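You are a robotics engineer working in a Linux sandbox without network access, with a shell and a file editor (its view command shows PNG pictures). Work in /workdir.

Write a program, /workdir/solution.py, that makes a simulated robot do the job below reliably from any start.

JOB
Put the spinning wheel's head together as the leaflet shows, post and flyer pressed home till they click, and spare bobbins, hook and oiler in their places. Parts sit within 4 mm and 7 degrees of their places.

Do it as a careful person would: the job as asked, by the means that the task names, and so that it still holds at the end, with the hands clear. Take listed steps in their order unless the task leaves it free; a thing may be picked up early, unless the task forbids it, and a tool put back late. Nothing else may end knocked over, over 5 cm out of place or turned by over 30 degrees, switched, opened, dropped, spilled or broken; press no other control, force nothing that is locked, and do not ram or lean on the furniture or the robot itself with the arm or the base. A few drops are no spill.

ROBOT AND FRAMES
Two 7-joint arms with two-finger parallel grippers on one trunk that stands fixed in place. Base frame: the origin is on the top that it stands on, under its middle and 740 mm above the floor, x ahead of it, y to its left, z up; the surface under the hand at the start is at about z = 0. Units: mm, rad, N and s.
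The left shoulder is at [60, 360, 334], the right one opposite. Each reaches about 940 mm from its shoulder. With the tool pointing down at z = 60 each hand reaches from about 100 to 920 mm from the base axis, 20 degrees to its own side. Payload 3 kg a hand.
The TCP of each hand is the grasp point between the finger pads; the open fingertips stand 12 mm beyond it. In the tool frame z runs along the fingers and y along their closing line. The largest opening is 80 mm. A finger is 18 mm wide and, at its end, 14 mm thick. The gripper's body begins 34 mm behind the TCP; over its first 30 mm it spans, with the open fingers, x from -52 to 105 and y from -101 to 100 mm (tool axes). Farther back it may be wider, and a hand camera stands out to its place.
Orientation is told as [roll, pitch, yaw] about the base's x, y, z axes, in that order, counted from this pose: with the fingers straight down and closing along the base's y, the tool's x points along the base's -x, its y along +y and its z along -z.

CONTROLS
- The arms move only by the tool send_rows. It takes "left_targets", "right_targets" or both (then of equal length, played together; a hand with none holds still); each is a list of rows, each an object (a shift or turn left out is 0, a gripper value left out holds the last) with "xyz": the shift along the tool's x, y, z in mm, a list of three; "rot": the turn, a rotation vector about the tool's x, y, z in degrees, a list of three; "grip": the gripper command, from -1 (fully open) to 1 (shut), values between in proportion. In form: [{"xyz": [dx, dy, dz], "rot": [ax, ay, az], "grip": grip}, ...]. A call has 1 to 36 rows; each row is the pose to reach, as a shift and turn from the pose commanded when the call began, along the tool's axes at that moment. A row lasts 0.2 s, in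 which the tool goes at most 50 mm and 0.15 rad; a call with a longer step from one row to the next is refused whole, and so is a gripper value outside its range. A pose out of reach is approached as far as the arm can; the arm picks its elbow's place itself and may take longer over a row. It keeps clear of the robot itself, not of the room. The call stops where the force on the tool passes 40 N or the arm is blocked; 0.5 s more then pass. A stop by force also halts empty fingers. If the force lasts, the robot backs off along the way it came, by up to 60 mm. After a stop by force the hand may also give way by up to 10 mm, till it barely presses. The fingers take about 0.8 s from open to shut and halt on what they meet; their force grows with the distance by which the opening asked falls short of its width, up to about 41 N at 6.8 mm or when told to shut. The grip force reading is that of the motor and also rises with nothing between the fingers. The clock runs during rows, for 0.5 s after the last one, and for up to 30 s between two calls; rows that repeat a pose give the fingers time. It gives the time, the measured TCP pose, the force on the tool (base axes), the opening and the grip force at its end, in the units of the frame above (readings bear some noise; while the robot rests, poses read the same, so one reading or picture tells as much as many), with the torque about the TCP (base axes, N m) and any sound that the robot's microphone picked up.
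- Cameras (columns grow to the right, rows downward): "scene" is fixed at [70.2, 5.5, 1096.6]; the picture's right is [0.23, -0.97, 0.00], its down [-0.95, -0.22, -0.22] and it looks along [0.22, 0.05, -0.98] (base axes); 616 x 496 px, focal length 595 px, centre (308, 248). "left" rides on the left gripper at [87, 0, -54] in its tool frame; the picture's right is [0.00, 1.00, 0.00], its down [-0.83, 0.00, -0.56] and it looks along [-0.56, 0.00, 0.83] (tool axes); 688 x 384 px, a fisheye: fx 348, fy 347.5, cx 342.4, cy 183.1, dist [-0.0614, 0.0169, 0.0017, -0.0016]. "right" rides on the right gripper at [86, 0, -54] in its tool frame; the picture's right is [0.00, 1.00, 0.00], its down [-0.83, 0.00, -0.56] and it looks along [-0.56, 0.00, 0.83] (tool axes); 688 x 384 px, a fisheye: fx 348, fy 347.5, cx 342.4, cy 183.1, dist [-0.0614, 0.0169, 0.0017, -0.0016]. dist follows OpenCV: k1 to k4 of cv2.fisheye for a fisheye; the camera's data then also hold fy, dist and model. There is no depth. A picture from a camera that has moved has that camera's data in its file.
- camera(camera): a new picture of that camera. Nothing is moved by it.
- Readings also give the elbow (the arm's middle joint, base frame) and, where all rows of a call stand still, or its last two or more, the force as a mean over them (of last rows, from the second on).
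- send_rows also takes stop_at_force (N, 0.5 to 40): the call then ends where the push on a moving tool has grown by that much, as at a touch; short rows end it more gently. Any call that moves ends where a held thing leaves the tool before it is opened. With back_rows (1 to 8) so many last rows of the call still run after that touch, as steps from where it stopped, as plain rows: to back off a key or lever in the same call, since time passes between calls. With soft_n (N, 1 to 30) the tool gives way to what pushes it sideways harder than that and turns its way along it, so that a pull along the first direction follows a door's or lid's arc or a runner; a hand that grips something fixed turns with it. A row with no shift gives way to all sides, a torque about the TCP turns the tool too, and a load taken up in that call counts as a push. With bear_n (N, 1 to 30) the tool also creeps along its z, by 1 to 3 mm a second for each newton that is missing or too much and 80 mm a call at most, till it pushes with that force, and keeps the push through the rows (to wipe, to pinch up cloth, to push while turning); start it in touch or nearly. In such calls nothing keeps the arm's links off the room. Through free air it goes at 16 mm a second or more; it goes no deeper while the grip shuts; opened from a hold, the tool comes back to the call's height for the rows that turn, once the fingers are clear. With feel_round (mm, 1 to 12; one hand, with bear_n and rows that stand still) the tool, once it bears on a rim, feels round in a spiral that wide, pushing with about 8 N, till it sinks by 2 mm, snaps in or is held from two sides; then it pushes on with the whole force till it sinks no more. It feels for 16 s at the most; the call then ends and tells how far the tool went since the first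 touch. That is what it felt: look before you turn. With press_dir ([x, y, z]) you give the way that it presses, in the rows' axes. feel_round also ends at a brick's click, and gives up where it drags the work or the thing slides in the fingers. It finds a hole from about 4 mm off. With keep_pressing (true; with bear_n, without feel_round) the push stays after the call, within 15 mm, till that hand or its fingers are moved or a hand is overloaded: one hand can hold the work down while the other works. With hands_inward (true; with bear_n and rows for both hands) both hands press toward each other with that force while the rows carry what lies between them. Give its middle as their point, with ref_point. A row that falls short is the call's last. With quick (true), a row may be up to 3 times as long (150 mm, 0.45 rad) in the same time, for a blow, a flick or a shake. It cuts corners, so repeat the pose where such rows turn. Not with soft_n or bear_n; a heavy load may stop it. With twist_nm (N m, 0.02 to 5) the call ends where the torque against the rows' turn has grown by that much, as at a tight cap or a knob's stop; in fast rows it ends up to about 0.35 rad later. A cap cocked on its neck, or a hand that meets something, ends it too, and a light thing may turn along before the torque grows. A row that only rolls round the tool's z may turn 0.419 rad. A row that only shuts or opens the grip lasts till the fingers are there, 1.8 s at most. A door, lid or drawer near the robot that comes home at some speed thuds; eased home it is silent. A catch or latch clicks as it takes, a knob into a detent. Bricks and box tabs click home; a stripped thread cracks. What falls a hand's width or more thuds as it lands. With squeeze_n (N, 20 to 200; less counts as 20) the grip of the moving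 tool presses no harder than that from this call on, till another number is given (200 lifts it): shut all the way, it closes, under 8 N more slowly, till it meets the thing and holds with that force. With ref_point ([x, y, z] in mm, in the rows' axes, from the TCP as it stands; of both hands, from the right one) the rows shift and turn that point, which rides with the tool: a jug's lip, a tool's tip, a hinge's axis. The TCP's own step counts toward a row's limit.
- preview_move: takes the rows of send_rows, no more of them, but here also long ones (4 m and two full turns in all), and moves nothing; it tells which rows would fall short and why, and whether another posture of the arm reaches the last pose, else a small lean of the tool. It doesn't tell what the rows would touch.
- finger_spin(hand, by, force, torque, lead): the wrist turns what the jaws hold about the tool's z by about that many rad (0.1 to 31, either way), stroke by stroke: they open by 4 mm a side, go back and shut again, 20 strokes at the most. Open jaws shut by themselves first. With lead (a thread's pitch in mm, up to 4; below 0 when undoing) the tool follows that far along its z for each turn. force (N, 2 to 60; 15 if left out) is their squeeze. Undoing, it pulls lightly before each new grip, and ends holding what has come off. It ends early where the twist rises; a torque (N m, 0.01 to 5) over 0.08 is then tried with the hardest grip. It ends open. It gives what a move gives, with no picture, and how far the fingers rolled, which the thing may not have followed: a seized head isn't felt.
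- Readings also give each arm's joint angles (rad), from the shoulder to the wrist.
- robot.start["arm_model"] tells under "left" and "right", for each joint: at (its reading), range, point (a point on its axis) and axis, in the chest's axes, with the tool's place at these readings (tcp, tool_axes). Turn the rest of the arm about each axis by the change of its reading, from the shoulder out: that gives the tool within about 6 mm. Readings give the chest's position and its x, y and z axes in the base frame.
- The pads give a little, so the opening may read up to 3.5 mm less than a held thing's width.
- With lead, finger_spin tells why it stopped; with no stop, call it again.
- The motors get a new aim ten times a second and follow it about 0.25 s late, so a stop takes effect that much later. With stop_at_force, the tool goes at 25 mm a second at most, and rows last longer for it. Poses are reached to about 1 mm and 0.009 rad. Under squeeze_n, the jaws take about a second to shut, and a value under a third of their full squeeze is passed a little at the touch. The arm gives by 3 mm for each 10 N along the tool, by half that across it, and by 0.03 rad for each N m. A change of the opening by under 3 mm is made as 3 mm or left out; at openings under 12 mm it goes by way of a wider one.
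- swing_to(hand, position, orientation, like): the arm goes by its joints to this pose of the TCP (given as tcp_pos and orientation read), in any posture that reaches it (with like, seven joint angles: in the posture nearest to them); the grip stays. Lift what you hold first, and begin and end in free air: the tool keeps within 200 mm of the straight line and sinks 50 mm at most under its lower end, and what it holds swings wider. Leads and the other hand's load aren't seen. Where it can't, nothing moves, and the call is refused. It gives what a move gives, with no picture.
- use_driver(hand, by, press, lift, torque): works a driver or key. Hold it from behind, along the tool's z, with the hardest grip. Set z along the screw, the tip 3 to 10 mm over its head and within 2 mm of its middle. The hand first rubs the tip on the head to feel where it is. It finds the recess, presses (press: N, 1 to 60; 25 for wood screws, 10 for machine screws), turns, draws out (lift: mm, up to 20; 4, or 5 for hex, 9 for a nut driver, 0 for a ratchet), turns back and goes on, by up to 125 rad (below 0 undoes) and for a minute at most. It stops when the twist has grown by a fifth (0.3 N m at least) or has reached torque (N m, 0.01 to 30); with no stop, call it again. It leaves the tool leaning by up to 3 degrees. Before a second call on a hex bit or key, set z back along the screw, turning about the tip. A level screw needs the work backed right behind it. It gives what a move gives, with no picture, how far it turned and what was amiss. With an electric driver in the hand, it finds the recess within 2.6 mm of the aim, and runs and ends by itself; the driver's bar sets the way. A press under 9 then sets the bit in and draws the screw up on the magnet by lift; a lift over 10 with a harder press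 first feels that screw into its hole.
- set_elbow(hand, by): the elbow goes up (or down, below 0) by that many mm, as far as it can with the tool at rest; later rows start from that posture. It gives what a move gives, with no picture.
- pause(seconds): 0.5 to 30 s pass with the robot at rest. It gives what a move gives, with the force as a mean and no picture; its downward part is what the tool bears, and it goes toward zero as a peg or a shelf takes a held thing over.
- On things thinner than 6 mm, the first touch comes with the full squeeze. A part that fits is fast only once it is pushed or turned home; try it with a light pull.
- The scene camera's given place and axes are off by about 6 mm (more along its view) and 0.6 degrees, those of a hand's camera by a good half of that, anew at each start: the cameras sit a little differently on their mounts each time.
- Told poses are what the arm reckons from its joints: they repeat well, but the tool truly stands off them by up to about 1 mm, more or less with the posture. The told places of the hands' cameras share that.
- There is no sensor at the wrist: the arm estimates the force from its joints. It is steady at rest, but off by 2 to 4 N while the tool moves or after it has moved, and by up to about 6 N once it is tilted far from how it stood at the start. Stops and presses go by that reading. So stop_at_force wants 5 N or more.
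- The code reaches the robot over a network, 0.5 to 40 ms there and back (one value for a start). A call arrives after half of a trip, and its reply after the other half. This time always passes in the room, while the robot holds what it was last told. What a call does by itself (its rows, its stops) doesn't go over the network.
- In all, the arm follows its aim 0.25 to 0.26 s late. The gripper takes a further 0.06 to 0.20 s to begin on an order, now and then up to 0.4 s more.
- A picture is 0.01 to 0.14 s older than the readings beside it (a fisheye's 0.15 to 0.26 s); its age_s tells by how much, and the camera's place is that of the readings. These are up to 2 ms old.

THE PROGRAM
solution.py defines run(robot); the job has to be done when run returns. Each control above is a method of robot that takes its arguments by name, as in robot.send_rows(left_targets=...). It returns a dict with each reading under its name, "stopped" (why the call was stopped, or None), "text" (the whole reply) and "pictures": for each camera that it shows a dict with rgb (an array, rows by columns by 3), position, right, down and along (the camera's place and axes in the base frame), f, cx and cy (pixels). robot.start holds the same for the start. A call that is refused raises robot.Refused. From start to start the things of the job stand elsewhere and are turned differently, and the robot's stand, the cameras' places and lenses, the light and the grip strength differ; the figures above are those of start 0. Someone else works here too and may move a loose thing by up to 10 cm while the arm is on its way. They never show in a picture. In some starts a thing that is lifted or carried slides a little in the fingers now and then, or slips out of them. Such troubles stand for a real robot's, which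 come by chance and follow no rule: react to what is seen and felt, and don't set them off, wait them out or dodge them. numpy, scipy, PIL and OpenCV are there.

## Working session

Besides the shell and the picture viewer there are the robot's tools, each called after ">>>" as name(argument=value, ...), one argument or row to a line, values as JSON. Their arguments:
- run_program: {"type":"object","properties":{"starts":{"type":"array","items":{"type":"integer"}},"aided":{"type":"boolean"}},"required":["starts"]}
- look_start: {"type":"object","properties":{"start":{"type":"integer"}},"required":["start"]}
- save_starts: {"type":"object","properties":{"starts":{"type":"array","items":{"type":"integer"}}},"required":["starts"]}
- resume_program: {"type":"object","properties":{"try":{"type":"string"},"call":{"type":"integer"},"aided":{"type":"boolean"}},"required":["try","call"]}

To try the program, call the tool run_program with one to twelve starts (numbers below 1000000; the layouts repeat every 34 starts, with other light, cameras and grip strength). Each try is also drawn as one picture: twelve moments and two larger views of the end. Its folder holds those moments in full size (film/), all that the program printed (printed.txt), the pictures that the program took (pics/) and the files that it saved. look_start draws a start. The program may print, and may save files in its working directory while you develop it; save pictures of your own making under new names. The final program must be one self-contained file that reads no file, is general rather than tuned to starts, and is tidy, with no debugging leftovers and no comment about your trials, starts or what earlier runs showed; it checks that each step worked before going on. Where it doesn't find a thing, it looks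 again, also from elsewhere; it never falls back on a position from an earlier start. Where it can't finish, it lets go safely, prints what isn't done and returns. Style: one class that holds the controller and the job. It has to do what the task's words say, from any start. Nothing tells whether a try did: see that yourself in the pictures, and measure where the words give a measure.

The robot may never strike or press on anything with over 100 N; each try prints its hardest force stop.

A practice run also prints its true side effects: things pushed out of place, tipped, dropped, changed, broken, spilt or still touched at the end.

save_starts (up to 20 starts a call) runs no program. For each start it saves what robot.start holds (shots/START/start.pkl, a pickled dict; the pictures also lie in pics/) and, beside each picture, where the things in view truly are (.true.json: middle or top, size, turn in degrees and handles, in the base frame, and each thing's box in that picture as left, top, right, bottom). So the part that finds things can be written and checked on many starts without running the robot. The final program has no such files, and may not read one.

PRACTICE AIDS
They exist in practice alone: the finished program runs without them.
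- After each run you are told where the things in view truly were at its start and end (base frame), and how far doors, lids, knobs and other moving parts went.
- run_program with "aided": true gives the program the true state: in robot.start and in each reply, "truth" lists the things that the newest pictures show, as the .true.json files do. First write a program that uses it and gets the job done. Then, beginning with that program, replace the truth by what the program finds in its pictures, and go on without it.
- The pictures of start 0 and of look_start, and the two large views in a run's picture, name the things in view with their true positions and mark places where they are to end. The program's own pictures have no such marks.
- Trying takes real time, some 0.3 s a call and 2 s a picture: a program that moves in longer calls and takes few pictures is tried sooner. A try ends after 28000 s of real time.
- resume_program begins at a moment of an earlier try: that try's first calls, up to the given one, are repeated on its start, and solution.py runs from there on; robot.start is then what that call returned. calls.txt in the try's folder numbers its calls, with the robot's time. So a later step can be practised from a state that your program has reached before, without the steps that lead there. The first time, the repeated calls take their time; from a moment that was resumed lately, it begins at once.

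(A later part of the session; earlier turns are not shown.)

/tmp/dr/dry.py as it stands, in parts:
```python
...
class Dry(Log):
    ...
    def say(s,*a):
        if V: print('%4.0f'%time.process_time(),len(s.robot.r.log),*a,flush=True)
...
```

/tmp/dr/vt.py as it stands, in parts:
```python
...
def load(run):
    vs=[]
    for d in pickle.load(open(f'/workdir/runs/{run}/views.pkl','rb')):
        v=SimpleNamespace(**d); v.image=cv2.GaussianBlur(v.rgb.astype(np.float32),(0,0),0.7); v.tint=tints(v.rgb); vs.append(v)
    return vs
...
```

```bash
cd /workdir/my; cat src/7_handle.py; cat log.py lv.sh
```

```text
    # ------------------------------------------------------------ planning

    def place_of(self, name):
        return self.at['base'] @ PLACES[name]

    def tilt_costs(self, tools):
        tilt = angle(tools[:, :3, 2], -Z)
        return np.where(tilt < 100, (tilt / 70) ** 2, np.inf)

    def pick_paths(self, name, hold, poses):
        """For each pose of a part the tool's paths to it and their costs; the fourth pose of a path grips it."""
        turns = PARTS[name].turns
        turns = np.vstack([turns, FLIP @ turns]) if name in REVERSIBLE else turns
        tools = (poses[:, None] @ turns @ (hold.pose if hold.askew is None else hold.askew)).reshape(-1, 4, 4)
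        return np.stack([tools @ shift(z=-back) for back in (55, 35, 15, 0)] + [shift(z=45) @ tools], 1), self.tilt_costs(tools)

    def pick_stations(self, arm, name, hold):
        return self.stations(arm, *self.pick_paths(name, hold, self.at[name][None]), self.tool_balls(opening(hold)), self.obstacles(), 0.3)

    def place_stations(self, arm, name, hold):
        """Stations from which a part can be put in its place; at the fifth pose of their paths it is let go."""
        places = self.place_of(name) @ PARTS[name].turns
        tools = [places @ short_of(name, mm) @ hold.pose for mm in np.linspace(PARTS[name].entry + 28, hold.early, 5)]
        paths = np.stack(tools + [tools[-1] @ shift(z=-away) for away in (20, 50)], 1)
        return self.stations(arm, paths, self.tilt_costs(paths[:, 0]), self.tool_balls(hold.width + 8), self.obstacles([name]), 0.3)

    def push_stations(self, arm, face, way, without, partner=RESTING):
        """Stations from which shut fingertips push the middle of a face `way` mm along its z."""
        tips = np.vstack([ANY_ROLL @ turn(Y, side * tilt) @ shift(9 * side, 0, -12) for tilt in (10, 30, 50, 70, 85) for side in (1, -1)])
        paths = np.stack([shift(z=45) @ face @ shift(z=-20) @ tips] + [face @ shift(z=z) @ tips for z in np.linspace(-20, way, 4)], 1)
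        return self.stations(arm, paths, 0.3 * self.tilt_costs(paths[:, 0]), self.tool_balls(0), self.obstacles(without), 3, partner)

    def whorl_stations(self, arm, partner=RESTING):
        """Stations from which a hand pushes the spindle home and keeps it there."""
        out = max(-spot(inverse(self.place_of('spindle')) @ self.at['spindle'])[2], 0)
        return self.push_stations(arm, self.place_of('spindle') @ shift(z=-WHORL - out), out, ['spindle'], partner)

    def backings(self, station):
        """Stations from which the other hand backs the spindle while a part is threaded on from this one."""
        return self.whorl_stations(self.other(station.arm), follow(station.arm, station.joints, station.path)[[0, 4, 6]])

    def placings(self, name, grasps):
        """For grasps (cost, arm, hold), the ways to put a part in its place, the best first."""
        def crossing(arm):
            return 3 * max(-self.at['base'][1, 0] * np.sign(arm.shoulder[1]), 0) if name in THREADED else 0

        found = [(cost + station.cost + crossing(arm), hold, station) for cost, arm, hold in grasps if hold.early is not None
                 for station in islice(self.place_stations(arm, name, hold), 6 if name in THREADED else 3)]
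        unbacked = []
        for _, hold, station in sorted(found, key=lambda way: way[0])[:48]:
            if name not in THREADED or next(self.backings(station), None):
                yield hold, station
            elif name != 'flyer':
                unbacked.append((hold, station))
        yield from unbacked

    def grasps(self, name):
        """The hands and holds that can take a part, each with its cost."""
        picks = [(next(self.pick_stations(arm, name, hold), None), hold) for arm in self.arms.values() for hold in PARTS[name].holds]
        return [(pick.cost + hold.cost, pick.arm, hold) for pick, hold in picks if pick]

    def fitting_grasps(self, name):
        """The hands and holds with which a part can be put in its place, wherever it lies now."""
        for hold in PARTS[name].holds:
            for arm in self.arms.values():
                for _, station in islice(self.placings(name, [(0, arm, hold)]), 1):
                    yield hold.cost + station.cost, arm, hold

    def free_poses(self, name):
        """Some poses in which a part can rest with room about it: on the bare table, the base or a board."""
        others = pack([(np.eye(4), ROOM[1:] + self.keep_out)] + [(T, MODELS[n].solids) for n, T in self.at.items() if n != name])
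        grid = chart(((120, 640), (max(self.top[1][0] + 100, -600), min(self.top[1][1] - 100, 650))), 20).reshape(-1, 2)
        grid = np.c_[grid, np.zeros(len(grid))]
        grid = grid[distances(others, grid + 15 * Z).min(1) > 45]
        spots = list(grid[self.random.permutation(len(grid))[:60]])
        spots += [spot(self.at[carrier], point) for carrier, points in CLEARINGS.items() if carrier in self.at for point in 3 * points]
        poses, balls = [], fill(MODELS[name].solids)
        for tilt, roll in RESTS[name]:
            if tilt in STEADY.get(name, (tilt,)):
                rest = resting(MODELS[name], tilt, roll)
                poses += [shift(*point) @ turn(Z, self.random.uniform(0, 360)) @ rest for point in spots]
        poses = np.array(poses)
        return poses[clearance(others, carry(shift(z=14) @ poses, balls[:, :3]), balls[:, 3]) > 12]

    def detour(self, name, grasps, wanted, clear_of=None):
        """A grasp and a resting pose by way of which a part can be taken anew with one of the wanted grasps."""
        poses, solids, before = self.free_poses(name), self.obstacles([name]), self.at.get(name)
        if clear_of is not None:
            poses = poses[np.linalg.norm(spot(poses) - clear_of, axis=1) > 200]
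        grasps = [(cost, arm, hold._replace(askew=None), hold) for cost, arm, hold in sorted(grasps, key=lambda grasp: grasp[0])[:12]]

        def costs(cost, arm, hold, *_):
            paths, tilts = self.pick_paths(name, hold, poses)
            return cost + self.screen(arm, paths[:, [0, 3]], tilts, self.tool_balls(opening(hold)), solids, 2).reshape(len(poses), -1).min(1)

        def best(options, table, i):
            for k in np.argsort(table[:, i])[:3]:
                if np.isfinite(table[k, i]) and next(self.pick_stations(options[k][1], name, options[k][2]), None):
                    return options[k]

        put, get = (np.array([costs(*grasp) for grasp in options]).reshape(-1, len(poses)) for options in (grasps, wanted))
        total = put.min(0, initial=np.inf) + (get.min(0) if wanted else 0) - 0.3 * np.log1p(np.isfinite(get).sum(0))
        try:
            for i in np.argsort(total)[:min(np.isfinite(total).sum(), 30)]:
                self.at[name] = poses[i]
                grasp = best(grasps, put, i)
                if grasp and (not wanted or best(wanted, get, i)):
                    return grasp[1], grasp[3], poses[i]
        finally:
            self.forget(name)
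            if before is not None:
                self.at[name] = before
        raise NoPlan(f'there is nowhere to set the {name} down')

    def better_base(self, name, grasps):
        """A pose near by to which the base can slide, and in which a part can be put in its place."""
        now, balls = self.at['base'], fill(MODELS['base'].solids, 9)
        others = pack([(np.eye(4), ROOM[1:] + self.keep_out)]
                      + [(T, MODELS[n].solids) for n, T in self.at.items() if n not in self.group('base')])
        snug = min(clearance(others, carry(now[None], balls[:, :3]), balls[:, 3])[0] - 1, 6)
        poses = [shift(*way) @ self.first_base @ turn(Z, yaw) for far in (20, 40) for yaw in (0, 11, -11, 22, -22)
                 for way in far * ANY_ROLL[::3, :3, 0]]
        try:
            for T in sorted(poses, key=lambda T: -distances(TRUNK, spot(T @ PLACES[name])[None]).min()):
                slide = np.array([between(now, T, share) for share in (0.25, 0.5, 0.75, 1)])
                if clearance(others, carry(slide, balls[:, :3]), balls[:, 3]).min() > snug:
                    self.move('base', T)
                    if any(self.placings(name, grasps) if grasps else self.fitting_grasps(name)):
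                        return T
        finally:
            self.move('base', now)
        raise NoPlan(f'no hand can bring the {name} to its place')

    def blockers(self, name):
        """The loose parts close to a part, each with the grasps that the part would allow without it."""
        for other in PARTS:
            if other in self.at and other != name and other not in self.group('base'):
                if np.linalg.norm(spot(self.at[other]) - spot(self.at[name])) < 170:
                    pose = self.at.pop(other)
                    grasps = self.grasps(name)
                    self.at[other] = pose
                    yield other, grasps
"""dev subclass with step logging"""
from devjob import *
import functools, traceback
TRUE={'base':'spinning head base','post':'bearing post','spindle':'whorl spindle','washer':'leather washer','empty bobbin':'empty bobbin','flyer':'wooden flyer','knob':'tension knob','inner pin':'steel bobbin pin','outer pin':'steel bobbin pin','red bobbin':'red wool bobbin','green bobbin':'green wool bobbin','oiler':'yellow oiler','hook':'blue threading hook','spindle board':'spindle parts board','bobbin board':'bobbin board'}
MID={'base':15,'post':52.5,'spindle':61,'flyer':-20,'knob':2,'hook':54,'oiler':40,'spindle board':25,'bobbin board':18}
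def f1(v): return '('+' '.join('%.1f'%x for x in np.ravel(v))+')'
def d6(T): return f1(untwist(T)*(1,1,1,57.3,57.3,57.3))
class Log(Dev):
    def __init__(s,robot):
        s.dbg_found=[]; s.depth=0; s.truth={}; s.calls=0
        super().__init__(robot)
    def say(s,*a):
        print('%5.0f #%d v%d'%(s.reply.get('clock',0),sum(v[0] for v in s.robot.t.values()),len(s.views)-1),' '*s.depth,*a,flush=True)
    def snap(s,camera):
        n=len(s.robot.truths); v=super().snap(camera); v.truth=s.robot.truths[-1] if len(s.robot.truths)>n else []; v.on=dict(s.on); v.keep_out=list(s.keep_out); return v
    def err(s,name,T=None):
        """belief minus truth from the last views"""
        T=s.at.get(name) if T is None else T
        if T is None: return ''
        p=spot(T,(0,0,MID.get(name,0)))
        for v in s.views[::-1][:3]:
            c=[t for t in v.truth if t['name']==TRUE[name]]
            if c:
                t=min(c,key=lambda t:np.linalg.norm(p-t['centre']))
                return 'err%s tilt %d'%(f1(p-t['centre']),t['tilt'])+(' dyaw %.1f'%((np.degrees(np.arctan2(T[1,0],T[0,0]))-t['yaw']+180)%360-180) if name not in PARTS else '')
        return ''
    def note(s,reply):
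        if reply.get('stopped') or reply.get('heard'):
            s.reply=reply; s.say('   !',str(reply.get('stopped'))[:150],reply.get('heard') or '','F',f1(reply['left_wrist_force']),f1(reply['right_wrist_force']))
        super().note(reply)
    def fit(s,items,views,*a,**k):
        old=[i.pose for i in items]; super().fit(items,views,*a,**k)
        s.its+=items
        if not s.quiet:
            for i,o in zip(items,old): s.say('fit',i.names[0],d6(inverse(i.axes)@i.pose@inverse(o)@i.axes),'sup %.2f n %d'%(i.support,i.count),s.err(i.names[0],s.arms[i.hand].tool@i.pose if i.hand else i.pose))
    quiet=False; its=[]
    def refit(s,name,views):
        s.quiet=True; s.its=[]; o=s.at[name]
        try: r=super().refit(name,views)
        finally: s.quiet=False
        s.say('refit',name,r,*['%s sup %.2f n %d%s'%(f1((untwist(i.pose@inverse(o)@shift(*spot(o)))-np.r_[spot(o),0,0,0])[[0,1,5]]*(1,1,57.3)),i.support,i.count,'*'*(i.pose is s.at[name])) for i in s.its],s.err(name)); return r
    def find(s,name,views,*a):
        s.quiet=True; s.dbg_found=[]
        try: r=super().find(name,views,*a)
        finally: s.quiet=False
        s.say('find',name,len(views),'%.2f'%r,f1(spot(s.at[name])) if name in s.at else '',s.err(name),' '.join('%.2f'%x for x in sorted([i.rating for _,i in s.dbg_found])[::-1][1:4])); return r
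    def take(s,arm,name,hold):
        s.tag=name; s.say('TAKE',name,arm.hand,'hold',[h.pose is hold.pose for h in PARTS[name].holds].index(True),hold.askew is not None,f1(hold.pose[:3,3]),f1(hold.pose[:3,2]),hold.width,hold.early)
        super().take(arm,name,hold); s.say('took w %.1f'%arm.width,d6(arm.grip@hold.pose))
    def enter(s,arm,roll,offsets):
        r=super().enter(arm,roll,offsets); s.say('enter',len(offsets),r is not None,'F',f1(arm.force)); return r
    def let_go(s,arm,clear):
        name=arm.load; s.say('let go',name,'F',f1(arm.force),'w %.1f'%arm.width,'rel',f1(spot(inverse(s.place_of(name))@arm.tool@arm.grip))); super().let_go(arm,clear)
    def in_place(s,name,views):
        r=super().in_place(name,views); s.say('in_place',name,r); return r
    def work(s):
        try: super().work()
        except Exception: traceback.print_exc(file=sys.stdout)
        finally: s.save()
def traced(name):
    def f(s,*a,**k):
        s.say(name.upper(),*[getattr(x,'hand',x) if not isinstance(x,np.ndarray) else f1(spot(x) if x.shape==(4,4) else x) for x in a if isinstance(x,(str,SimpleNamespace,np.ndarray))]); s.depth+=1
        try: return getattr(super(Log,s),name)(*a,**k)
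        finally: s.depth-=1
    setattr(Log,name,f)
for n in ('locate','put','set_down','drag','back_spindle','observe','press_home','see_to','better_base','detour','make_way'): traced(n)
#!/bin/bash
# lv.sh run from to
f=/workdir/runs/$1/log.txt; [ -f $f ] || f=/workdir/runs/$1/printed.txt
awk -v a=$2 -v b=${3:-99999} '{ if ($1 ~ /^[0-9]+$/) t=$1; if (t>=a && t<=b) print }' $f | sed -E 's/stopped in row ([0-9]+) \((left|right) hand\): the force on the tool changed.*  F/touch r\1 F/; s/; the commanded pose is now the measured one//; s/ +/ /g; s/-?\b0\.0\b/0/g; s/ tilt 0//' | cut -c1-${4:-150}
```

```bash
cd /workdir/my; cat src/8_do.py
```

```text
    # ------------------------------------------------------------ taking and setting down

    def refit(self, name, views):
        """Match the base or a board anew, with all that it carries; it counts as shifted only if that matches better."""
        pose, model = levelled(self.at[name]), self.model_of(name)
        still, shifted = (sought(self.group(name), model, pose, (far, far, 0.2, 0.05, 0.05, far / 2.5), pose) for far in (0.6, 5))
        self.fit([still], views, (3.5, 2, 1.5))
        self.fit([shifted], views, (16, 10, 6, 3.5, 2, 1.5))
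        item = shifted if shifted.support > 1.12 * still.support + 0.04 and shifted.count > 60 else still
        if item.count > 60 and item.support < SEEN:
            return False
        self.move(name, item.pose)
        return True

    def refit_grip(self, arm, views):
        """Match a held part anew; only a view from the side tells well how it has turned between the fingers."""
        slide, lean = (3, 4) if len(views) > 1 else (1.2, 0.3 if arm.load == 'spindle' else 1.2)
        item = sought([arm.load], MODELS[arm.load], arm.grip, (slide, 0.3, slide, 0.4, lean, 0.4), np.eye(4), arm.hand)
        self.fit([item], views, (12, 8, 5, 3, 2, 1.5))
        if item.support > SEEN:
            arm.grip = item.pose

    def recheck(self, name, view):
        """Match a part anew from close by; tell whether it is there."""
        if name in self.on and not self.refit(self.on[name][0], [view]):
            return False
        item = sought([name], MODELS[name], self.at[name], (3, 3, 0.5, 0.7, 0.7, 3), shift(*spot(self.at[name])))
        self.fit([item], [view], (4, 2.5, 1.5) if name in self.on else (9, 6, 3.5, 2, 1.5))
        if item.support > SEEN:
            self.at[name] = item.pose
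        return item.support > SEEN

    def take(self, arm, name, hold):
        path, before = self.reach(self.pick_stations(arm, name, hold), width=opening(hold)).path, self.at[name]
        if not self.recheck(name, self.snap(arm.hand)):
            self.locate(self.on[name][0] if name in self.on else name)
            raise Setback(f'the {name} had moved')
        path = self.at[name] @ inverse(before) @ path
        arm.aim, arm.way_out = arm.tool, [path[0]]
        self.send(arm, path[1:3])
        arm.aim = arm.tool
        self.send(arm, [path[3]], stop_at_force=10)
        if np.linalg.norm(spot(arm.tool) - spot(path[3])) > 3:
            raise Setback(f'the fingers met something beside the {name}')
        self.jaws(arm, 0, squeeze_n=PARTS[name].squeeze)
        if not -4 < arm.width - hold.width < 2:
            self.jaws(arm, opening(hold))
            raise Setback(f'the fingers did not close on the {name}')
        miss = spot(inverse(arm.tool) @ path[3])
        arm.load, arm.hold, arm.grip = name, hold._replace(askew=None), shift(miss[0], 0, miss[2]) @ inverse(hold.pose)
        self.on.pop(name, None)
        self.forget(name)
        arm.way_out = [path[4]]
        self.withdraw(arm)

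    def withdraw(self, arm):
        way, arm.way_out = arm.way_out, []
        if way and self.send(arm, way):
            raise Setback(f'the {arm.hand} hand was stopped as it drew back')

    def let_go(self, arm, clear):
        name, arm.load = arm.load, None
        self.jaws(arm, min(arm.hold.width + clear, 80))
        self.at[name] = arm.tool @ arm.grip
        arm.way_out = [arm.aim @ shift(z=-50)]

    def set_down(self, arm, pose):
        """Put what a hand holds down to rest in a pose."""
        name, self.at[arm.load] = arm.load, pose
        stations = list(islice(self.pick_stations(arm, name, arm.hold), 4))
        self.forget(name)
        path = self.reach(station._replace(path=station.path[[4, 3]], joints=follow(arm, station.joints, station.path)[4])
                          for station in stations).path
        arm.way_out = [path[0]]
        self.send(arm, [shift(z=8) @ path[1]])
        self.send(arm, [shift(z=-1.5) @ path[1]], step=2, stop_at_force=6)
        self.let_go(arm, 14)
        self.withdraw(arm)
        self.at[name] = path[1] @ inverse(arm.hold.pose)

    def drag(self, name, handle, holds, pose):
        """Grip a thing by a handle and draw it to another pose without lifting it."""
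        change, ways = pose @ inverse(self.at[name]), []
        for hold in holds:
            tools = self.at[handle] @ PARTS[handle].turns @ hold.pose
            paths = np.stack([tools @ shift(z=-55), tools @ shift(z=-20), tools], 1)
            for arm in self.arms.values():
                balls, others = self.tool_balls(opening(hold)), self.obstacles(self.group(name))
                for station in islice(self.stations(arm, paths, self.tilt_costs(tools), balls, self.obstacles(), 0.3), 3):
                    onward = change @ station.path[::-1]
                    way = follow(arm, station.joints, np.vstack([station.path, onward]))
                    if way is not None and np.minimum(way - arm.low, arm.high - way).min() > 0.04:
                        if self.arm_gaps(arm, link_poses(arm, way), others, RESTING).min() > 5:
                            ways.append(station._replace(index=hold))
        station = self.reach(sorted(ways, key=lambda station: station.cost), width=opening(holds[0]))
        arm, before = station.arm, self.at['base']
        self.refit('base', [self.snap(arm.hand)])
        path = self.at['base'] @ inverse(before) @ station.path
        arm.aim, arm.way_out = arm.tool, [path[0]]
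        if self.send(arm, path[1:], stop_at_force=12):
            raise Setback(f'the fingers met something beside the {handle}')
        self.jaws(arm, 0, squeeze_n=200)
        gripped = arm.width > station.index.width - 4
        if gripped:
            self.send(arm, [pose @ inverse(self.at[name]) @ path[2]], step=6, stop_at_force=20)
            self.move(name, arm.tool @ inverse(path[2]) @ self.at[name])
        self.jaws(arm, opening(station.index))
        arm.way_out = [arm.aim @ shift(z=-55)]
        self.withdraw(arm)
        if not gripped:
            raise Setback(f'the fingers did not close on the {handle}')

    def move_aside(self, name, grasps, wanted, clear_of=None):
        arm, hold, pose = self.detour(name, grasps, wanted, clear_of)
        self.take(arm, name, hold)
        self.set_down(arm, pose)

    def make_way(self, name, grasps):
        """Change something so that a part can be brought to its place: move a part in the way, the part itself or the base."""
        def clear_away(other):
            self.move_aside(other, self.grasps(other), list(self.fitting_grasps(other)), spot(self.at[name]))

        def shift_base(grasps):
            self.drag('base', 'post', POST_HANDLES, self.better_base(name, grasps))

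        wanted = list(self.fitting_grasps(name))
        if not wanted:
            return shift_base(None)
        blockers = [(other, freed) for other, freed in self.blockers(name) if len(freed) > len(grasps)]
        remedies = [partial(clear_away, other) for other, freed in blockers if any(self.placings(name, freed))]
        remedies += [partial(self.move_aside, name, grasps, wanted)] + [partial(clear_away, other) for other, _ in blockers]
        remedies += [partial(shift_base, grasps)] * ('post' in self.group('base')) + [partial(self.move_aside, name, grasps, [])]
        for remedy in remedies:
            with suppress(NoPlan):
                return remedy()
        raise Setback(f'no hand can take the {name}')

    def fetch(self, name):
        """Get a part into a hand in such a way that it can be put in its place."""
        for _ in range(4):
            if name not in self.at:
                self.locate(name)
            grasps = self.grasps(name)
            for hold, station in islice(self.placings(name, grasps), 1):
                self.take(station.arm, name, hold)
                return station.arm
            self.make_way(name, grasps)
        raise Setback(f'there is no way to bring the {name} to its place')

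    # ------------------------------------------------------------ putting in place

    def back_spindle(self, stations, beside):
        """Push the spindle home with shut fingertips and leave them there."""
        station = self.reach(stations, beside, 0)
        arm = station.arm
        arm.way_out = [station.path[1], station.path[0]]
        self.send(arm, [station.path[1]])
        self.send(arm, [station.path[-1]], step=6)
        self.on['spindle'] = 'base', PLACES['spindle']
        self.move('base', self.at['base'])

    def observe(self, arm, point):
        """Bring the other hand to where it sees a point from the side; tell whether it got there."""
        other = self.other(arm)
        side = unit(arm.tool[:3, 1] * np.sign(arm.tool[:3, 1] @ (other.shoulder - point)) + 0.8 * Z)
        points = point + 20 * np.array([X, Y, Z, -X, -Y, -Z])
        for distance in (230, 370):
            with suppress(Setback):
                return bool(self.reach(self.viewpoints([other], points, distance, facing=side, partner=arm.joints, beside=arm), True))
        return False

    def enter(self, arm, roll, offsets):
        """Feel a held part's tip into its hole or onto its pin; give the offset at which it went, or None."""
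        name, entry = arm.load, PARTS[arm.load].entry
        for offset in offsets:
            goal = self.place_of(name) @ roll @ shift(*offset)
            before, within = (goal @ short_of(name, mm) @ inverse(arm.grip) for mm in (entry + 4, entry - 8))
            self.send(arm, [before])
            self.send(arm, [within], step=2, stop_at_force=7)
            went = np.linalg.norm(spot(arm.tool) - spot(within)) < 3
            if went and name in ('spindle', *THREADED):
                mouth = self.place_of(name)
                self.refit('base', [self.snap(arm.hand)])
                went = abs(spot(inverse(mouth) @ self.place_of(name))[2]) < 3
            if went:
                return goal
            self.send(arm, [before])
        return None

    def press_home(self, arm, way, most, backer=None):
        """Push on in short steps until the part clicks; a hand that backs it pushes back."""
        for _ in range(12):
            if self.clicked or -arm.force @ way > most or self.send(arm, [shift(*1.5 * way) @ arm.aim]):
                break
            if backer and not self.clicked and -arm.force @ way > 4:
                self.send(backer, [shift(*-way) @ backer.aim])
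        if not self.clicked:
            raise Setback(f'the {arm.load} did not click')

    def ease_off(self, arm, way):
        """Take the push off a part."""
        for _ in range(3):
            if -arm.force @ way > 4:
                self.send(arm, [shift(*0.3 * (arm.force @ way) * way) @ arm.aim])

    def line_up(self, arm):
        """Bring a held part before its place, with the other hand behind the spindle if it is to go on that."""
        name = arm.load
        station = self.reach(station for _, station in self.placings(name, [(0, arm, arm.hold)]))
        if name in THREADED:
            try:
                self.back_spindle(self.backings(station), True)
            except Setback:
                if name == 'flyer':
                    self.park(arm)
                    self.back_spindle(self.backings(station), True)
                    self.reach([station], beside=True)
        return station

    def find_way_in(self, arm, station):
        """Aim by sight, then by feel, until the tip of a held part is in; give the pose in which the part will be home."""
        name, other, watchers = arm.load, self.other(arm), [arm]
        for attempt, offsets in enumerate(PROBES):
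            if attempt == 1 and (other.way_out or self.observe(arm, spot(self.place_of(name)))):
                watchers.append(other)
            views = [self.snap(watcher.hand) for watcher in watchers]
            if not self.refit('base', views):
                self.draw_back()
                self.locate('base')
                raise Setback('the base had moved')
            self.refit_grip(arm, views)
            arm.aim, arm.way_out = arm.tool, [station.path[0]]
            goal = self.enter(arm, PARTS[name].turns[station.index], offsets)
            if goal is not None:
                return goal
        raise Setback(f'the {name} did not find its way in')

    def put(self, arm):
        """Bring the part in a hand to its place and let it go there."""
        name, hold, other = arm.load, arm.hold, self.other(arm)
        station = self.line_up(arm)
        self.clicked = False
        goal = self.find_way_in(arm, station)
        way, on_axle = -short_of(name, 1)[2, 3] * goal[:3, 2], name in ('spindle', *THREADED)
        end = goal @ short_of(name, hold.early) @ inverse(arm.grip)
        self.send(arm, [end if hold.early or on_axle else shift(*2 * way) @ end], step=4, stop_at_force=9)
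        if name == 'post':
            self.press_home(arm, way, 34)
        elif name == 'flyer':
            self.press_home(arm, way, 28, other)
            self.send(arm, [shift(*1.5 * way) @ end])
        elif (spot(end) - spot(arm.tool)) @ way > 4:
            raise Setback(f'the {name} stuck on its way in')
        self.withdraw(other)
        if not on_axle:
            self.ease_off(arm, way)
        self.let_go(arm, 8)
        self.withdraw(arm)
        for part in THREADED[:THREADED.index(name)] if name in THREADED else ():
            if spot(inverse(PLACES[part]) @ self.on[part][1])[2] > hold.early:
                self.on[part] = 'base', PLACES[part] @ short_of(part, hold.early)
        self.on[name] = 'base', PLACES[name] @ short_of(name, hold.early * on_axle)
        self.move('base', self.at['base'])

    def in_place(self, name, views):
        """Whether some views show a part in its place."""
        self.refit('base', views)
        item = sought([name], MODELS[name], self.at[name], (0.5, 0.5, 3, 1, 1, 0.1), self.at[name])
        self.fit([item], views, (5, 3, 2, 1.5))
        return item.support > SEEN and abs(spot(inverse(self.at[name]) @ item.pose)[2]) < 4

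    def confirm(self, name, arm):
        """Make sure that a part is where it was put, looking again from elsewhere if need be."""
        views = [self.snap(arm.hand)]
        for _ in range(2):
            if self.in_place(name, views[-1:]):
                return
            with suppress(Setback):
                views.append(self.look(self.points_of(name), 200, views, without=[name]))
        if not self.in_place(name, views[-1:]):
            self.locate(name)
            raise Setback(f'the {name} did not stay in its place')

    def assemble(self, name):
        arm = next((arm for arm in self.arms.values() if arm.load == name), None) or self.fetch(name)
        self.put(arm)
        self.confirm(name, arm)

    def seat_spindle(self):
        """If the spindle stands out, push it home by its whorl, or else draw it home by its tip."""
        if spot(inverse(PLACES['spindle']) @ self.on['spindle'][1])[2] < -1:
            stations = list(islice(merge(*(self.whorl_stations(arm) for arm in self.arms.values()), key=lambda s: s.cost), 4))
            if stations:
                self.back_spindle(stations, False)
                self.draw_back()
            else:
                self.drag('spindle', 'spindle', SHAFT_HANDLES, self.place_of('spindle'))
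                self.on['spindle'] = 'base', PLACES['spindle']

    # ------------------------------------------------------------ the whole job

    def draw_back(self):
        for arm in self.arms.values():
            with suppress(Setback):
                self.withdraw(arm)

    def lay_aside(self):
        """Set down whatever the hands hold."""
        for arm in self.arms.values():
            if arm.load:
                self.set_down(arm, self.detour(arm.load, [(0, arm, arm.hold)], [])[2])

    def see_to(self, name):
        """Put one part in its place; after a setback try again, in time with a fresh grip."""
        for attempt in range(6):
            try:
                if attempt in (2, 4):
                    self.lay_aside()
                if self.on.get(name, ('',))[0] != 'base':
                    self.assemble(name)
                if 'spindle' in self.group('base'):
                    self.seat_spindle()
                return
            except (Setback, self.robot.Refused) as trouble:
                print(f'Setback with the {name}: {trouble}.')
                self.draw_back()
        raise Setback(f'the {name} could not be put in its place')

    def work(self):
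        try:
            self.survey()
            self.first_base = self.at['base']
            for name in PARTS:
                self.see_to(name)
        except (Setback, self.robot.Refused) as trouble:
            print(f'Stopped: {trouble}.')
        for step in [self.draw_back, self.lay_aside] + [partial(self.park, arm) for arm in self.arms.values()]:
            with suppress(Setback, self.robot.Refused):
                step()
        missing = [name for name in PARTS if name not in self.group('base')]
        print('Not done: ' + ', '.join(missing) + '.' if missing else 'The head is put together.')


def run(robot):
    Job(robot).work()
```

```bash
cd /workdir/my; python3 - <<'Q'
import re
s=open('log.py').read()
s=s.replace("""        print('%5.0f #%d v%d'%(s.reply.get('clock',0),sum(v[0] for v in s.robot.t.values()),len(s.views)-1),' '*s.depth,*a,flush=True)""",
"""        print('%5.0f #%d v%d'%(s.reply.get('clock',0),sum(v[0] for v in s.robot.t.values()),len(s.views)-1),' '*s.depth,*a,flush=True,file=s.out)""")
s=s.replace("""        s.dbg_found=[]; s.depth=0; s.truth={}; s.calls=0
""","""        s.dbg_found=[]; s.depth=0; s.truth={}; s.calls=0
        s.out=open('log.txt','w') if type(robot).__name__!='Fake' else sys.stdout
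        import sol
        def tell(*a):
            s.say('>>>',*a)
            if s.out is not sys.stdout: print('%.0f'%s.reply.get('clock',0),*a,flush=True)
        sol.print=tell
""")
open('log.py','w').write(s)
Q
cat devjob.py; cat fake.py | head -80; cat dry.py; cat ../solution.py; cat sv.py vt.py; ls ../runs/022_start77 ../runs/022_start77/film
```

```text
"""dev subclass: truth-based world, logging"""
import sys; sys.path.insert(0,'/workdir/my')
from sol import *
import sol, pickle, time, json
np.set_printoptions(precision=2,suppress=True,linewidth=200)
ON_SB={'spindle':shift(1,-67.5,47)@ALONG_X@shift(z=-61.3),'hook':shift(-75,2.5,6),'inner pin':shift(0,77.5,65),'outer pin':shift(75,77.5,65)}
ON_BB={'washer':shift(-85,-66.7,25)@ALONG_X,'empty bobbin':shift(12.5,-65.5,45.7)@ALONG_X,'red bobbin':shift(70,2.6,62.5),'green bobbin':shift(70,77.6,62.5),'flyer':shift(-16.8,27.3,38)@ALONG_X}
def world_of(things,leaf=None):
    th={t['name']:t for t in things}; W={}
    def P(t,z=0): return shift(t['centre'][0],t['centre'][1],z)@turn(Z,t['yaw'])
    if 'spinning head base' in th: W['base']=P(th['spinning head base'])
    if 'spinning head leaflet' in th and leaf is not None: leaf+=easel(P(th['spinning head leaflet'])@shift(y=-96.5)@turn(Z,90),420)
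    if 'spindle parts board' in th: W['spindle board']=P(th['spindle parts board'])
    elif 'blue threading hook' in th: W['spindle board']=P(th['blue threading hook'])@shift(75,-2)
    if 'bobbin board' in th: W['bobbin board']=P(th['bobbin board'])
    elif 'red wool bobbin' in th: W['bobbin board']=P(th['red wool bobbin'])@shift(-70,-9)
    for b,on in (('spindle board',ON_SB),('bobbin board',ON_BB)):
        if b in W: W.update({n:W[b]@T for n,T in on.items()})
    if 'bearing post' in th:
        t=th['bearing post']; W['post']=P(t,18)@turn(Z,180)@ALONG_X@shift(z=-50.5) if t['tilt'] else P(t,24)
    if 'tension knob' in th:
        t=th['tension knob']; W['knob']=P(t,11)@ALONG_X@shift(z=-2) if t['tilt'] else P(t,18)
    if 'yellow oiler' in th: W['oiler']=P(th['yellow oiler'])
    return W
def layout(n,leaf=None):
    th=[]
    for c in ['scene','left','right']: th+=json.load(open(f'/workdir/shots/{n}/pics/000_{c}.true.json'))['things']
    return world_of(th,leaf)
class Timed:
    def __init__(s,r): s.truths=[]; s.r=r; s.t={}; s.start=r.start; s.Refused=r.Refused
    def __getattr__(s,n):
        def f(**k):
            t=time.time()
            try:
                r=getattr(s.r,n)(**k)
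                if n=='camera' and 'truth' in r: s.truths.append(r['truth'])
                return r
            finally: a=s.t.setdefault(n,[0,0]); a[0]+=1; a[1]+=time.time()-t
        return f
class Dev(Job):
    def __init__(s,robot):
        s.views=[]; s.t0=time.time(); s.tag=''
        super().__init__(Timed(robot))
    def snap(s,camera):
        v=super().snap(camera); v.tag=s.tag; v.at=dict(s.at); v.clock=s.reply['clock']; v.mount=dict(s.mount); s.views.append(v); return v
    def swing(s,arm,joints,halvings=2):
        if halvings==1 and not getattr(s,'told',None) is s.goal:
            s.told=s.goal; o=s.other(arm); way=np.linspace(arm.joints,s.goal,7)
            print('REFUSED',arm.hand,arm.joints.tolist(),np.round(s.goal,3).tolist(),o.joints.tolist(),ball_gaps(*s.hull(link_poses(arm,way)),*s.hull(link_poses(o,o.joints))).round(),s.arm_gaps(arm,link_poses(arm,way),s.obstacles()).round())
        if halvings==2: s.goal=joints
        if halvings==0: print('  refused half')
        super().swing(arm,joints,halvings)
    def save(s):
        print('real',round(time.time()-s.t0),'cpu',round(time.process_time()),{k:(v[0],round(v[1])) for k,v in s.robot.t.items()})
        pickle.dump([{k:x for k,x in vars(v).items() if k not in('image','tint')} for v in s.views],open('views.pkl','wb'))
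"""kinematic fake robot for offline planning tests"""
from devjob import *
import pickle
class Fake:
    class Refused(Exception): pass
    def __init__(s,n):
        s.start=pickle.load(open(f'/workdir/shots/{n}/start.pkl','rb')); s.r=dict(s.start); s.job=None; s.log=[]
    def put(s,hand,q):
        arm=s.job.arms[hand]; T=link_poses(arm,q)[0,6]
        s.r=dict(s.r); s.r[hand+'_tcp_pos']=spot(T); s.r[hand+'_orientation']=Rotation.from_matrix(T[:3,:3]@POINTING_DOWN).as_euler('xyz'); s.r[hand+'_joint angles']=np.array(q); s.r['stopped']=None
    def swing_to(s,hand,position,orientation,like):
        s.put(hand,like); s.log.append(('swing',hand)); return s.r
    def send_rows(s,**k):
        s.log.append(('rows',))
        for hand in HANDS:
            rows=k.get(hand+'_targets')
            if rows:
                arm=s.job.arms[hand]; T0=link_poses(arm,arm.joints)[0,6]
                way=follow(arm,arm.joints,[T0@twist(np.r_[r.get('xyz',[0,0,0]),np.radians(r.get('rot',[0,0,0]))]) for r in rows])
                s.put(hand,way[-1])
                if 'grip' in rows[-1]: s.r[hand+'_gripper_width']=40*(1-rows[-1]['grip'])
        return s.r
"""dry run of the planning and the steps on the kinematic fake: dry.py n,n [v]"""
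from log import *
from fake import Fake
import f1 as F
class Dry(Log):
    def __init__(s,n):
        f=Fake(n); s.n=n; super().__init__(f); f.job=s
    def say(s,*a):
        if V: print('%4.0f'%time.process_time(),len(s.robot.r.log),*a,flush=True)
    def snap(s,camera):
        s.robot.r.log.append(('snap',)); return SimpleNamespace(camera=camera,told=s.arms[camera].tool@CAMERA_MOUNT,tools={h:a.tool for h,a in s.arms.items()})
    def fit(s,items,views,*a,**k):
        for i in items: i.support,i.count=.8,200
    def survey(s):
        w=F.world(s.n); s.at,s.keep_out,s.top=w.at,w.keep_out,w.top; s.on={p:(b,T) for b,seats in SEATS.items() for p,T in seats.items()}
    def locate(s,name,views=()): s.at[name]=shift(300,560,18)
    def skip_to(s,name):
        s.survey(); s.first_base=s.at['base']
        for a in s.arms.values(): s.robot.r.put(a.hand,RESTING)
        s.note(s.robot.r.r)
        for n in list(PARTS)[:list(PARTS).index(name)]: s.on[n]='base',PLACES[n]
        s.move('base',s.at['base'])
    def take(s,arm,name,hold): s.w=hold.width-.5; super().take(arm,name,hold)
    def jaws(s,arm,width,**k): super().jaws(arm,s.w if 'squeeze_n' in k else width)
    def drag(s,name,handle,holds,pose): s.w=holds[0].width-.5; super().drag(name,handle,holds,pose)
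    def press_home(s,*a): pass
    def save(s): pass
if __name__=='__main__':
    V=len(sys.argv)>2
    for n in map(int,sys.argv[1].split(',')):
        t=time.process_time(); print('==',n); j=Dry(n); j.work(); L=[l[0] for l in j.robot.r.log]
        print('   ',n,{k:L.count(k) for k in set(L)},'cpu %.0f'%(time.process_time()-t),flush=True)
import sys; sys.path.insert(0,'/workdir/my')
from log import *
def run(robot):
    Log(robot).work()
"""sv.py run idx,idx [cols] : views with model overlays as believed at the time"""
from vt import *
run=sys.argv[1]; vs=load(run); idx=[int(i) for i in sys.argv[2].split(',')] if len(sys.argv)>2 else range(len(vs))
j=job(int(run.split('start')[1])); ims=[]
print([(i,v.camera[0],v.tag,round(v.clock)) for i,v in enumerate(vs)] if len(vs)<30 else len(vs))
for i in [i for i in idx if i<len(vs)]:
    v=vs[i]; j.at=dict(v.at); j.mount=v.mount
    im=np.clip(v.rgb*1.35,0,255).astype(np.uint8).copy()
    if len(sys.argv)<5:
        P=dict(j.at); P.update({l:v.tools[h]@g for h,(w,l,g) in v.holds.items() if l})
        for n,T in P.items():
            if 'board' in n or n=='leaflet': continue
            l=j.traced(v,j.eye(v),MODELS[n],T,pack(j.bodies(v,[n])),4)
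            for p in l.pixels.round().astype(int): im[p[1],p[0]]=(0,255,255)
    im=np.ascontiguousarray(im[::-1,::-1] if v.lens is not None else im); cv2.putText(im,'%d %s'%(i,v.camera),(5,15),0,.5,(255,255,255),1); ims.append(im)
tile(ims,int(sys.argv[3]) if len(sys.argv)>3 else 2,'v.png')
"""offline vision test helpers"""
import sys; sys.path.insert(0,'/workdir/my')
from sol import *
import sol, pickle, time
from lib import tile, rmat
np.set_printoptions(precision=3,suppress=True,linewidth=200)
def view_of(l):
    v=read_picture(l['pic']); v.camera=l['hand']; st=l['st']; v.tools={}
    for h in HANDS:
        T=shift(*st[h+'_tcp_pos']); T[:3,:3]=rmat(st[h+'_orientation']); v.tools[h]=T
    if v.camera in HANDS: v.tools[v.camera]=v.told@inverse(CAMERA_MOUNT)
    v.widths={h:st[h+'_gripper_width'] for h in HANDS}; v.rgb=l['pic']['rgb']
    return v
def item(name,T,sigma=(5,5,0,0,0,.05),hand=None,only=None,model=None,axes=None):
    return SimpleNamespace(name=name,model=model or MODELS[name],pose=T,hand=hand,only=only,sigma=np.array(sigma,float),axes=shift(*T[:3,3]) if axes is None else axes)
def overlay(job,views,idx,scale=2,crop=None,pad=15,only=None):
    ims=[]
    for v in idx:
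        im=cv2.resize(np.clip(views[v].rgb*1.25,0,255).astype(np.uint8),None,fx=scale,fy=scale,interpolation=cv2.INTER_CUBIC); allp=[]
        for vv,i,line,miss,clear,slope in job.dbg:
            if vv!=v or (only is not None and i not in only): continue
            allp.append(line.pixels)
            for p,m,c in list(zip(line.pixels,miss,clear))[::2]:
                q=((p+.5)*scale).astype(int)
                im[q[1]-(scale>2):q[1]+1,q[0]-(scale>2):q[0]+1]=(0,255,0) if abs(m)<1 and c>.3 else (0,200,255)
        if crop and allp:
            p=np.vstack(allp); a=np.maximum(p.min(0)-pad,0)*scale; b=(p.max(0)+pad)*scale
            im=im[int(a[1]):int(b[1]),int(a[0]):int(b[0])]
        ims.append(im[::-1,::-1] if views[v].lens is not None else im)
    return ims
def chains(job,i):
    acc={}
    for vv,ii,line,miss,clear,slope in job.dbg:
        if ii!=i: continue
        mm=miss/np.linalg.norm(slope,axis=1)
        for r in np.unique(line.run):
            k=(line.run==r)&(clear>.4)&(line.weight>.9)
            if k.sum()>5: acc.setdefault(tuple(np.round(line.points[line.run==r][:,2].mean(keepdims=True)).astype(int))+(int(r),),[]).append(np.median(mm[k]))
    print({(int(k[0]),k[1]):'%.2f(%d)'%(np.median(v),len(v)) for k,v in sorted(acc.items())})
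def load(run):
    vs=[]
    for d in pickle.load(open(f'/workdir/runs/{run}/views.pkl','rb')):
        v=SimpleNamespace(**d); v.image=cv2.GaussianBlur(v.rgb.astype(np.float32),(0,0),0.7); v.tint=tints(v.rgb); vs.append(v)
    return vs
def job(n):
    from fake import Fake, layout
    f=Fake(n%34); j=Job(f); f.job=j; j.at=layout(n%34); return j
../runs/022_start77:
calls.txt
film
film.png
pics
printed.txt
solution.py
views.pkl

../runs/022_start77/film:
00_0s.png
01_24s.png
02_63s.png
03_85s.png
04_121s.png
05_147s.png
06_161s.png
07_194s.png
08_232s.png
09_273s.png
10_325s.png
11_368s.png
```

```bash
cd /workdir/my; ./lv.sh 022_start77 0 420 170 | head -60
```

```text
 28 #16 v7 find base 8 0.41 (304.7 -221.4 0) err(2.7 4.6 0) dyaw -0.1 0.17 0.07 0.06
 28 #16 v7 find spindle board 8 0.29 (264.7 161.4 0) err(0.7 -0.6 0) dyaw 0.2 0.15 0.13 0.11
 28 #16 v7 find bobbin board 8 0.27 (344.1 -472.7 0) err(0.1 4.3 0) dyaw -0.4 0.10 0.08 0.07
 28 #16 v7 fit base (-2.2 -4.1 0 0 0 0) sup 0.81 n 1964 err(0.5 0.4 0) dyaw -0.1
 28 #16 v7 fit spindle board (-0.2 1.0 0 0 0 0.1) sup 0.74 n 3725 err(0.5 0.3 0) dyaw 0.3
 28 #16 v7 fit bobbin board (-0.2 -3.7 0 0 0 0.1) sup 0.81 n 1420 err(-0.1 0.7 0) dyaw -0.2
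 28 #16 v7 fit red bobbin (-0.3 -3.9 0 0 0 0) sup 0.69 n 770 err(-0.6 0.6 -0.5)
 28 #16 v7 fit green bobbin (0.1 -3.6 0 0 0 0) sup 0.68 n 762 err(-0.3 -0.1 -0.5)
 28 #16 v7 find post 8 0.00 0.13 0.12 0.12
 28 #16 v7 find knob 8 0.31 (155.8 -84.2 18.0) err(0.8 1.8 0) 0.12 0.12 0.10
 28 #16 v7 find oiler 8 0.37 (473.5 87.0 0) err(0.5 0 0) 0.09 0.09 0.08
 85 #32 v13 fit base (0.3 -0.4 0 0 0 0.1) sup 0.78 n 6613 err(0.8 0.1 0) dyaw 0
 85 #32 v13 fit spindle board (0.1 -0.2 0 0 0 0) sup 0.75 n 5174 err(0.6 0.1 0) dyaw 0.3
 85 #32 v13 fit bobbin board (0.9 -0.2 0 0 0 0.1) sup 0.83 n 2531 err(0.8 0.5 0) dyaw -0.1
 85 #32 v13 fit red bobbin (0.8 -0.2 0 0 0 0) sup 0.67 n 1335 err(0.5 0.6 -0.5)
 85 #32 v13 fit green bobbin (1.1 -0.1 0 0 0 0) sup 0.69 n 1255 err(0.7 0 -0.5)
 85 #32 v13 LOCATE post
 85 #32 v13 find post 14 0.16 (534.9 143.7 128.0) err(-2.1 1.7 -0.5) 0.14 0.12 0.11
 102 #34 v14 find post 1 0.17 (537.9 144.5 128.0) err(0.9 2.5 -0.5) 0.14 0.13 0.07
 110 #37 v15 find post 2 0.19 (537.4 142.0 128.0) err(0.4 0 -0.5) 0.13 0.07 0.06
 110 #37 v15 find post 16 0.00 0.11 0.11 0.10
 146 #53 v23 find post 24 0.18 (538.5 141.3 23.0) err(1.5 -0.7 -0.5) 0.15 0.13 0.13
 161 #55 v24 find post 1 0.38 (537.8 142.2 23.0) err(0.8 0.2 -0.5) 0.11 0.06 0.06
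 161 #55 v24 LOCATE knob
 161 #55 v24 find knob 14 0.32 (155.3 -85.5 18.0) err(0.3 0.5 0) 0.09 0.08 0.08
 176 #60 v25 find knob 1 0.34 (153.5 -87.2 18.0) err(-1.5 -1.2 0) 0.14 0.14 0.14
 176 #60 v25 LOCATE oiler
 176 #60 v25 find oiler 14 0.30 (473.8 86.2 0) err(0.8 -0.8 0) 0.14 0.10 0.09
 187 #63 v26 find oiler 1 0.54 (475.0 86.5 0) err(2.0 -0.5 0) 0.47 0.09 0.08
 187 #63 v26 SEE_TO post
 187 #63 v26 TAKE post left hold 0 False (0 0 110.0) (0 0 -1.0) 40 0
 198 #67 v27 fit post (0 -0.8 0.3 0 0 -0.8) sup 0.51 n 277 err(0.8 -0.6 -0.2)
 203 #71 v27 took w 39.9 (0.3 0 0.4 0 0 0)
 203 #71 v27 PUT left
 206 #74 v28 refit base True (-0.1 -1.6 0.2) sup 0.81 n 404* (-0.3 -2.2 -0.1) sup 0.81 n 404 err(0.6 -1.5 -0.1) dyaw 0.2
 206 #74 v28 fit post (-0.1 0.3 0.5 0.2 -0.1 0.2) sup 0.68 n 275 err(-0.1 -2.1 -1.2)
 209 #76 v28 ! touch r5 F (-0.5 1.8 -1.5) (-1.0 0.8 0.1)
 210 #77 v28 enter 1 False F (1.1 1.6 -3.9)
 210 #77 v28 OBSERVE left (241.4 -265.6 29.9)
REFUSED right [-0.169, -0.22, -0.546, 2.29, -0.152, 1.388, -1.18] [-0.284, 0.028, 0.068, 2.533, 0.166, 1.374, -1.534] [0.93, 0.534, 0.396, 1.806, -0.26, 0.85, -1.719] [54
 refused half
 216 #84 v30 refit base True (-0.2 0.5 -0.2) sup 0.79 n 1164* (-0.4 0.7 -0.2) sup 0.79 n 1163 err(0.4 -1.0 0) dyaw 0
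 216 #84 v30 fit post (1.6 -0.1 -1.4 0.2 -0.6 0.3) sup 0.62 n 672 err(1.0 -1.1 0.6)
 220 #86 v30 enter 1 True F (0.1 0.3 -1.2)
 222 #87 v30 ! touch r6 F (-0.6 1.1 -0.4) (0.5 1.8 0.4)
 222 #87 v30 PRESS_HOME left (0 0 -1.0)
Setback with the post: the post did not click.
 228 #94 v30 PUT left
 232 #97 v31 refit base True (0.3 0.8 0) sup 0.76 n 403* (0.3 1.0 0.1) sup 0.76 n 403 err(0.7 -0.3 0.1) dyaw -0.1
 232 #97 v31 fit post (-0.8 0 0.2 -0.2 0.1 0.1) sup 0.63 n 275 err(-0.1 -1.4 -0.2) tilt 1
 235 #99 v31 enter 1 True F (0.7 0.5 -3.0)
 237 #100 v31 PRESS_HOME left (0 0 -1.0)
Setback with the post: the post did not click.
 242 #105 v31 DETOUR post
 242 #105 v31 SET_DOWN left (600.0 320.0 23.0)
 252 #111 v31 ! touch r6 F (-0.8 1.8 -1.5) (-1.0 0.7 -1.5)
 252 #111 v31 let go post F (-0.8 1.8 -1.5) w 39.9 rel (336.8 596.4 -6.8)
 254 #113 v31 TAKE post left hold 0 False (0 0 110.0) (0 0 -1.0) 40 0
 259 #115 v32 fit post (-1.5 -1.6 0 0 0.2 -0.1) sup 0.53 n 275 err(0.7 -1.6 -0.5)
 264 #119 v32 took w 39.9 (0.1 0 0 0 0 0)
```

```bash
cd /workdir/my; export OMP_NUM_THREADS=1 OPENBLAS_NUM_THREADS=1; python3 sv.py 022_start77 24,27,30,29 2; sed -n 85,96p ../runs/022_start77/calls.txt | cut -c1-250; grep -A3 '"bearing post"' ../shots/9/pics/000_scene.true.json | head; python3 - <<'Q'
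import json
for n in range(34):
    for c in ['scene','left','right']:
        th=[t for t in json.load(open(f'/workdir/shots/{n}/pics/000_{c}.true.json'))['things'] if t['name']=='bearing post']
        if th: print(n,th[0]['centre'],th[0]['tilt'],th[0]['yaw'],end=' | '); break
Q
```

```text
40
85 222.4 s send_rows
86 223.4 s send_rows
87 224.3 s send_rows
88 225.2 s send_rows
89 226.1 s send_rows
90 227.0 s send_rows
91 228.1 s send_rows
92 231.5 s swing_to
93 232.2 s swing_to
94 232.2 s camera
95 233.3 s send_rows
96 235.3 s send_rows
{"time_s": 0.0, "things": [{"name": "spinning head base", "centre": [302.0, -226.0, 15.0], "size": [290.0, 160.0, 30.0], "yaw": -2.0, "tilt": 0, "foot_top_z": [0.0, 30.0], "box": [312, 202, 396, 344]}, {"name": "whorl spindle", "centre": [210.0, 121.0, 47.0], "size": [54.0, 54.0, 170.0], "yaw": 24.0, "tilt": 90, "foot_top_z": [20.0, 74.0], "box": [127, 287, 211, 352]}, {"name": "leather washer", "centre": [275.0, -394.0, 25.0], "size": [28.0, 28.0, 5.0], "yaw": -178.0, "tilt": 90, "foot_top_z": [10.0, 40.0], "box": [436, 273, 442, 288]}, {"name": "empty bobbin", "centre": [279.0, -492.0, 46.0], "size": [52.0, 52.0, 85.0], "yaw": -178.0, "tilt": 90, "foot_top_z": [18.0, 74.0], "box": [465, 260, 518, 289]}, {"name": "tension knob", "centre": [155.0, -86.0, 20.0], "size": [22.0, 22.0, 40.0], "yaw": -18.0, "tilt": 0, "foot_top_z": [0.0, 40.0], "box": [277, 337, 289, 350]}, {"name": "blue threading hook", "centre": [221.0, 224.0, 61.0], "size": [14.0, 14.0, 109.0], "yaw": -54.0, "tilt": 0, "foot_top_z": [6.0, 115.0], "box": [107, 301, 128, 317]}, {"name": "yellow oiler", "centre": [473.0, 87.0, 40.0], "size": [24.0, 24.0, 80.0], "yaw": 156.0, "tilt": 0, "foot_top_z": [0.0, 80.0], "box": [192, 181, 208, 203]}, {"name": "steel bobbin pin", "centre":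 [371.0, 148.0, 65.0], "size": [8.0, 8.0, 118.0], "yaw": -54.0, "tilt": 0, "foot_top_z": [6.0, 124.0], "box": [152, 219, 171, 243]}, {"name": "red wool bobbin", "centre": [349.0, -547.0, 63.0], "size": [52.0, 52.0, 85.0], "yaw": -88.0, "tilt": 0, "foot_top_z": [20.0, 105.0], "box": [497, 217, 539, 256]}, {"name": "steel bobbin pin", "centre": [326.0, 208.0, 65.0], "size": [8.0, 8.0, 118.0], "yaw": -54.0, "tilt": 0, "foot_top_z": [6.0, 124.0], "box": [117, 242, 139, 264]}, {"name": "green wool bobbin", "centre": [424.0, -544.0, 63.0], "size": [52.0, 52.0, 85.0], "yaw": -88.0, "tilt": 0, "foot_top_z": [20.0, 105.0], "box": [490, 182, 531, 222]}, {"name": "bearing post", "centre": [537.0, 142.0, 76.0], "size": [36.0, 40.0, 152.0], "yaw": -64.0, "tilt": 0, "foot_top_z": [0.0, 152.0], "box": [154, 141, 186, 179]}, {"name": "wooden flyer", "centre": [371.0, -439.0, 38.0], "size": [18.0, 95.0, 120.0], "yaw": 89.0, "tilt": 90, "foot_top_z": [29.0, 47.0], "box": [425, 210, 488, 256]}, {"name": "spinning head leaflet", "centre": [628.0, -123.0, 133.0], "size": [420.0, 193.0, 265.0], "yaw": -90.0, "tilt": 0, "foot_top_z": [0.0, 265.0], "box": [198, 27, 414, 173]}, {"name": "bobbin board", "centre": [344.0, -477.0, 18.0], "size": [220.0, 215.0, 36.0], "yaw": -88.0, "tilt": 0, "foot_top_z": [0.0, 36.0], "box": [414, 198, 537, 304]}, {"name": "red chime candle", "centre": [359.0, -710.0, 51.0], "size": [13.0, 13.0, 90.0], "yaw": -90.0, "tilt": 0, "foot_top_z": [6.0, 96.0]}]}
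0 [304.0, 533.0, 18.0] 90 176.0 | 1 [396.0, -20.0, 18.0] 90 -177.0 | 2 [133.0, 52.0, 18.0] 90 63.0 | 3 [119.0, -12.0, 18.0] 90 92.0 | 4 [428.0, 933.0, 18.0] 90 -164.0 | 5 [358.0, -283.0, 18.0] 90 -16.0 | 6 [298.0, 943.0, 18.0] 90 -154.0 | 7 [312.0, 426.0, 18.0] 90 -8.0 | 8 [601.0, 565.0, 18.0] 90 -99.0 | 9 [537.0, 142.0, 76.0] 0 -64.0 | 10 [422.0, 76.0, 18.0] 90 119.0 | 11 [466.0, 560.0, 18.0] 90 -99.0 | 12 [195.0, 709.0, 18.0] 90 14.0 | 13 [394.0, -18.0, 18.0] 90 -91.0 | 14 [155.0, 129.0, 18.0] 90 160.0 | 15 [196.0, 261.0, 18.0] 90 55.0 | 16 [507.0, 407.0, 18.0] 90 -58.0 | 17 [123.0, -139.0, 18.0] 90 76.0 | 18 [528.0, 563.0, 18.0] 90 97.0 | 19 [128.0, 596.0, 18.0] 90 88.0 | 20 [459.0, 330.0, 18.0] 90 73.0 | 21 [212.0, 489.0, 18.0] 90 -8.0 | 22 [141.0, -118.0, 18.0] 90 46.0 | 23 [393.0, 114.0, 18.0] 90 6.0 | 24 [90.0, 179.0, 18.0] 90 -39.0 | 25 [262.0, 54.0, 18.0] 90 -21.0 | 26 [92.0, 528.0, 18.0] 90 60.0 | 27 [78.0, 158.0, 18.0] 90 96.0 | 28 [191.0, 725.0, 18.0] 90 155.0 | 29 [522.0, 205.0, 18.0] 90 -67.0 | 30 [486.0, 128.0, 18.0] 90 -102.0 | 31 [535.0, 553.0, 18.0] 90 -61.0 | 32 [374.0, 492.0, 18.0] 90 -169.0 | 33 [425.0, 515.0, 18.0] 90 -32.0 | 
```

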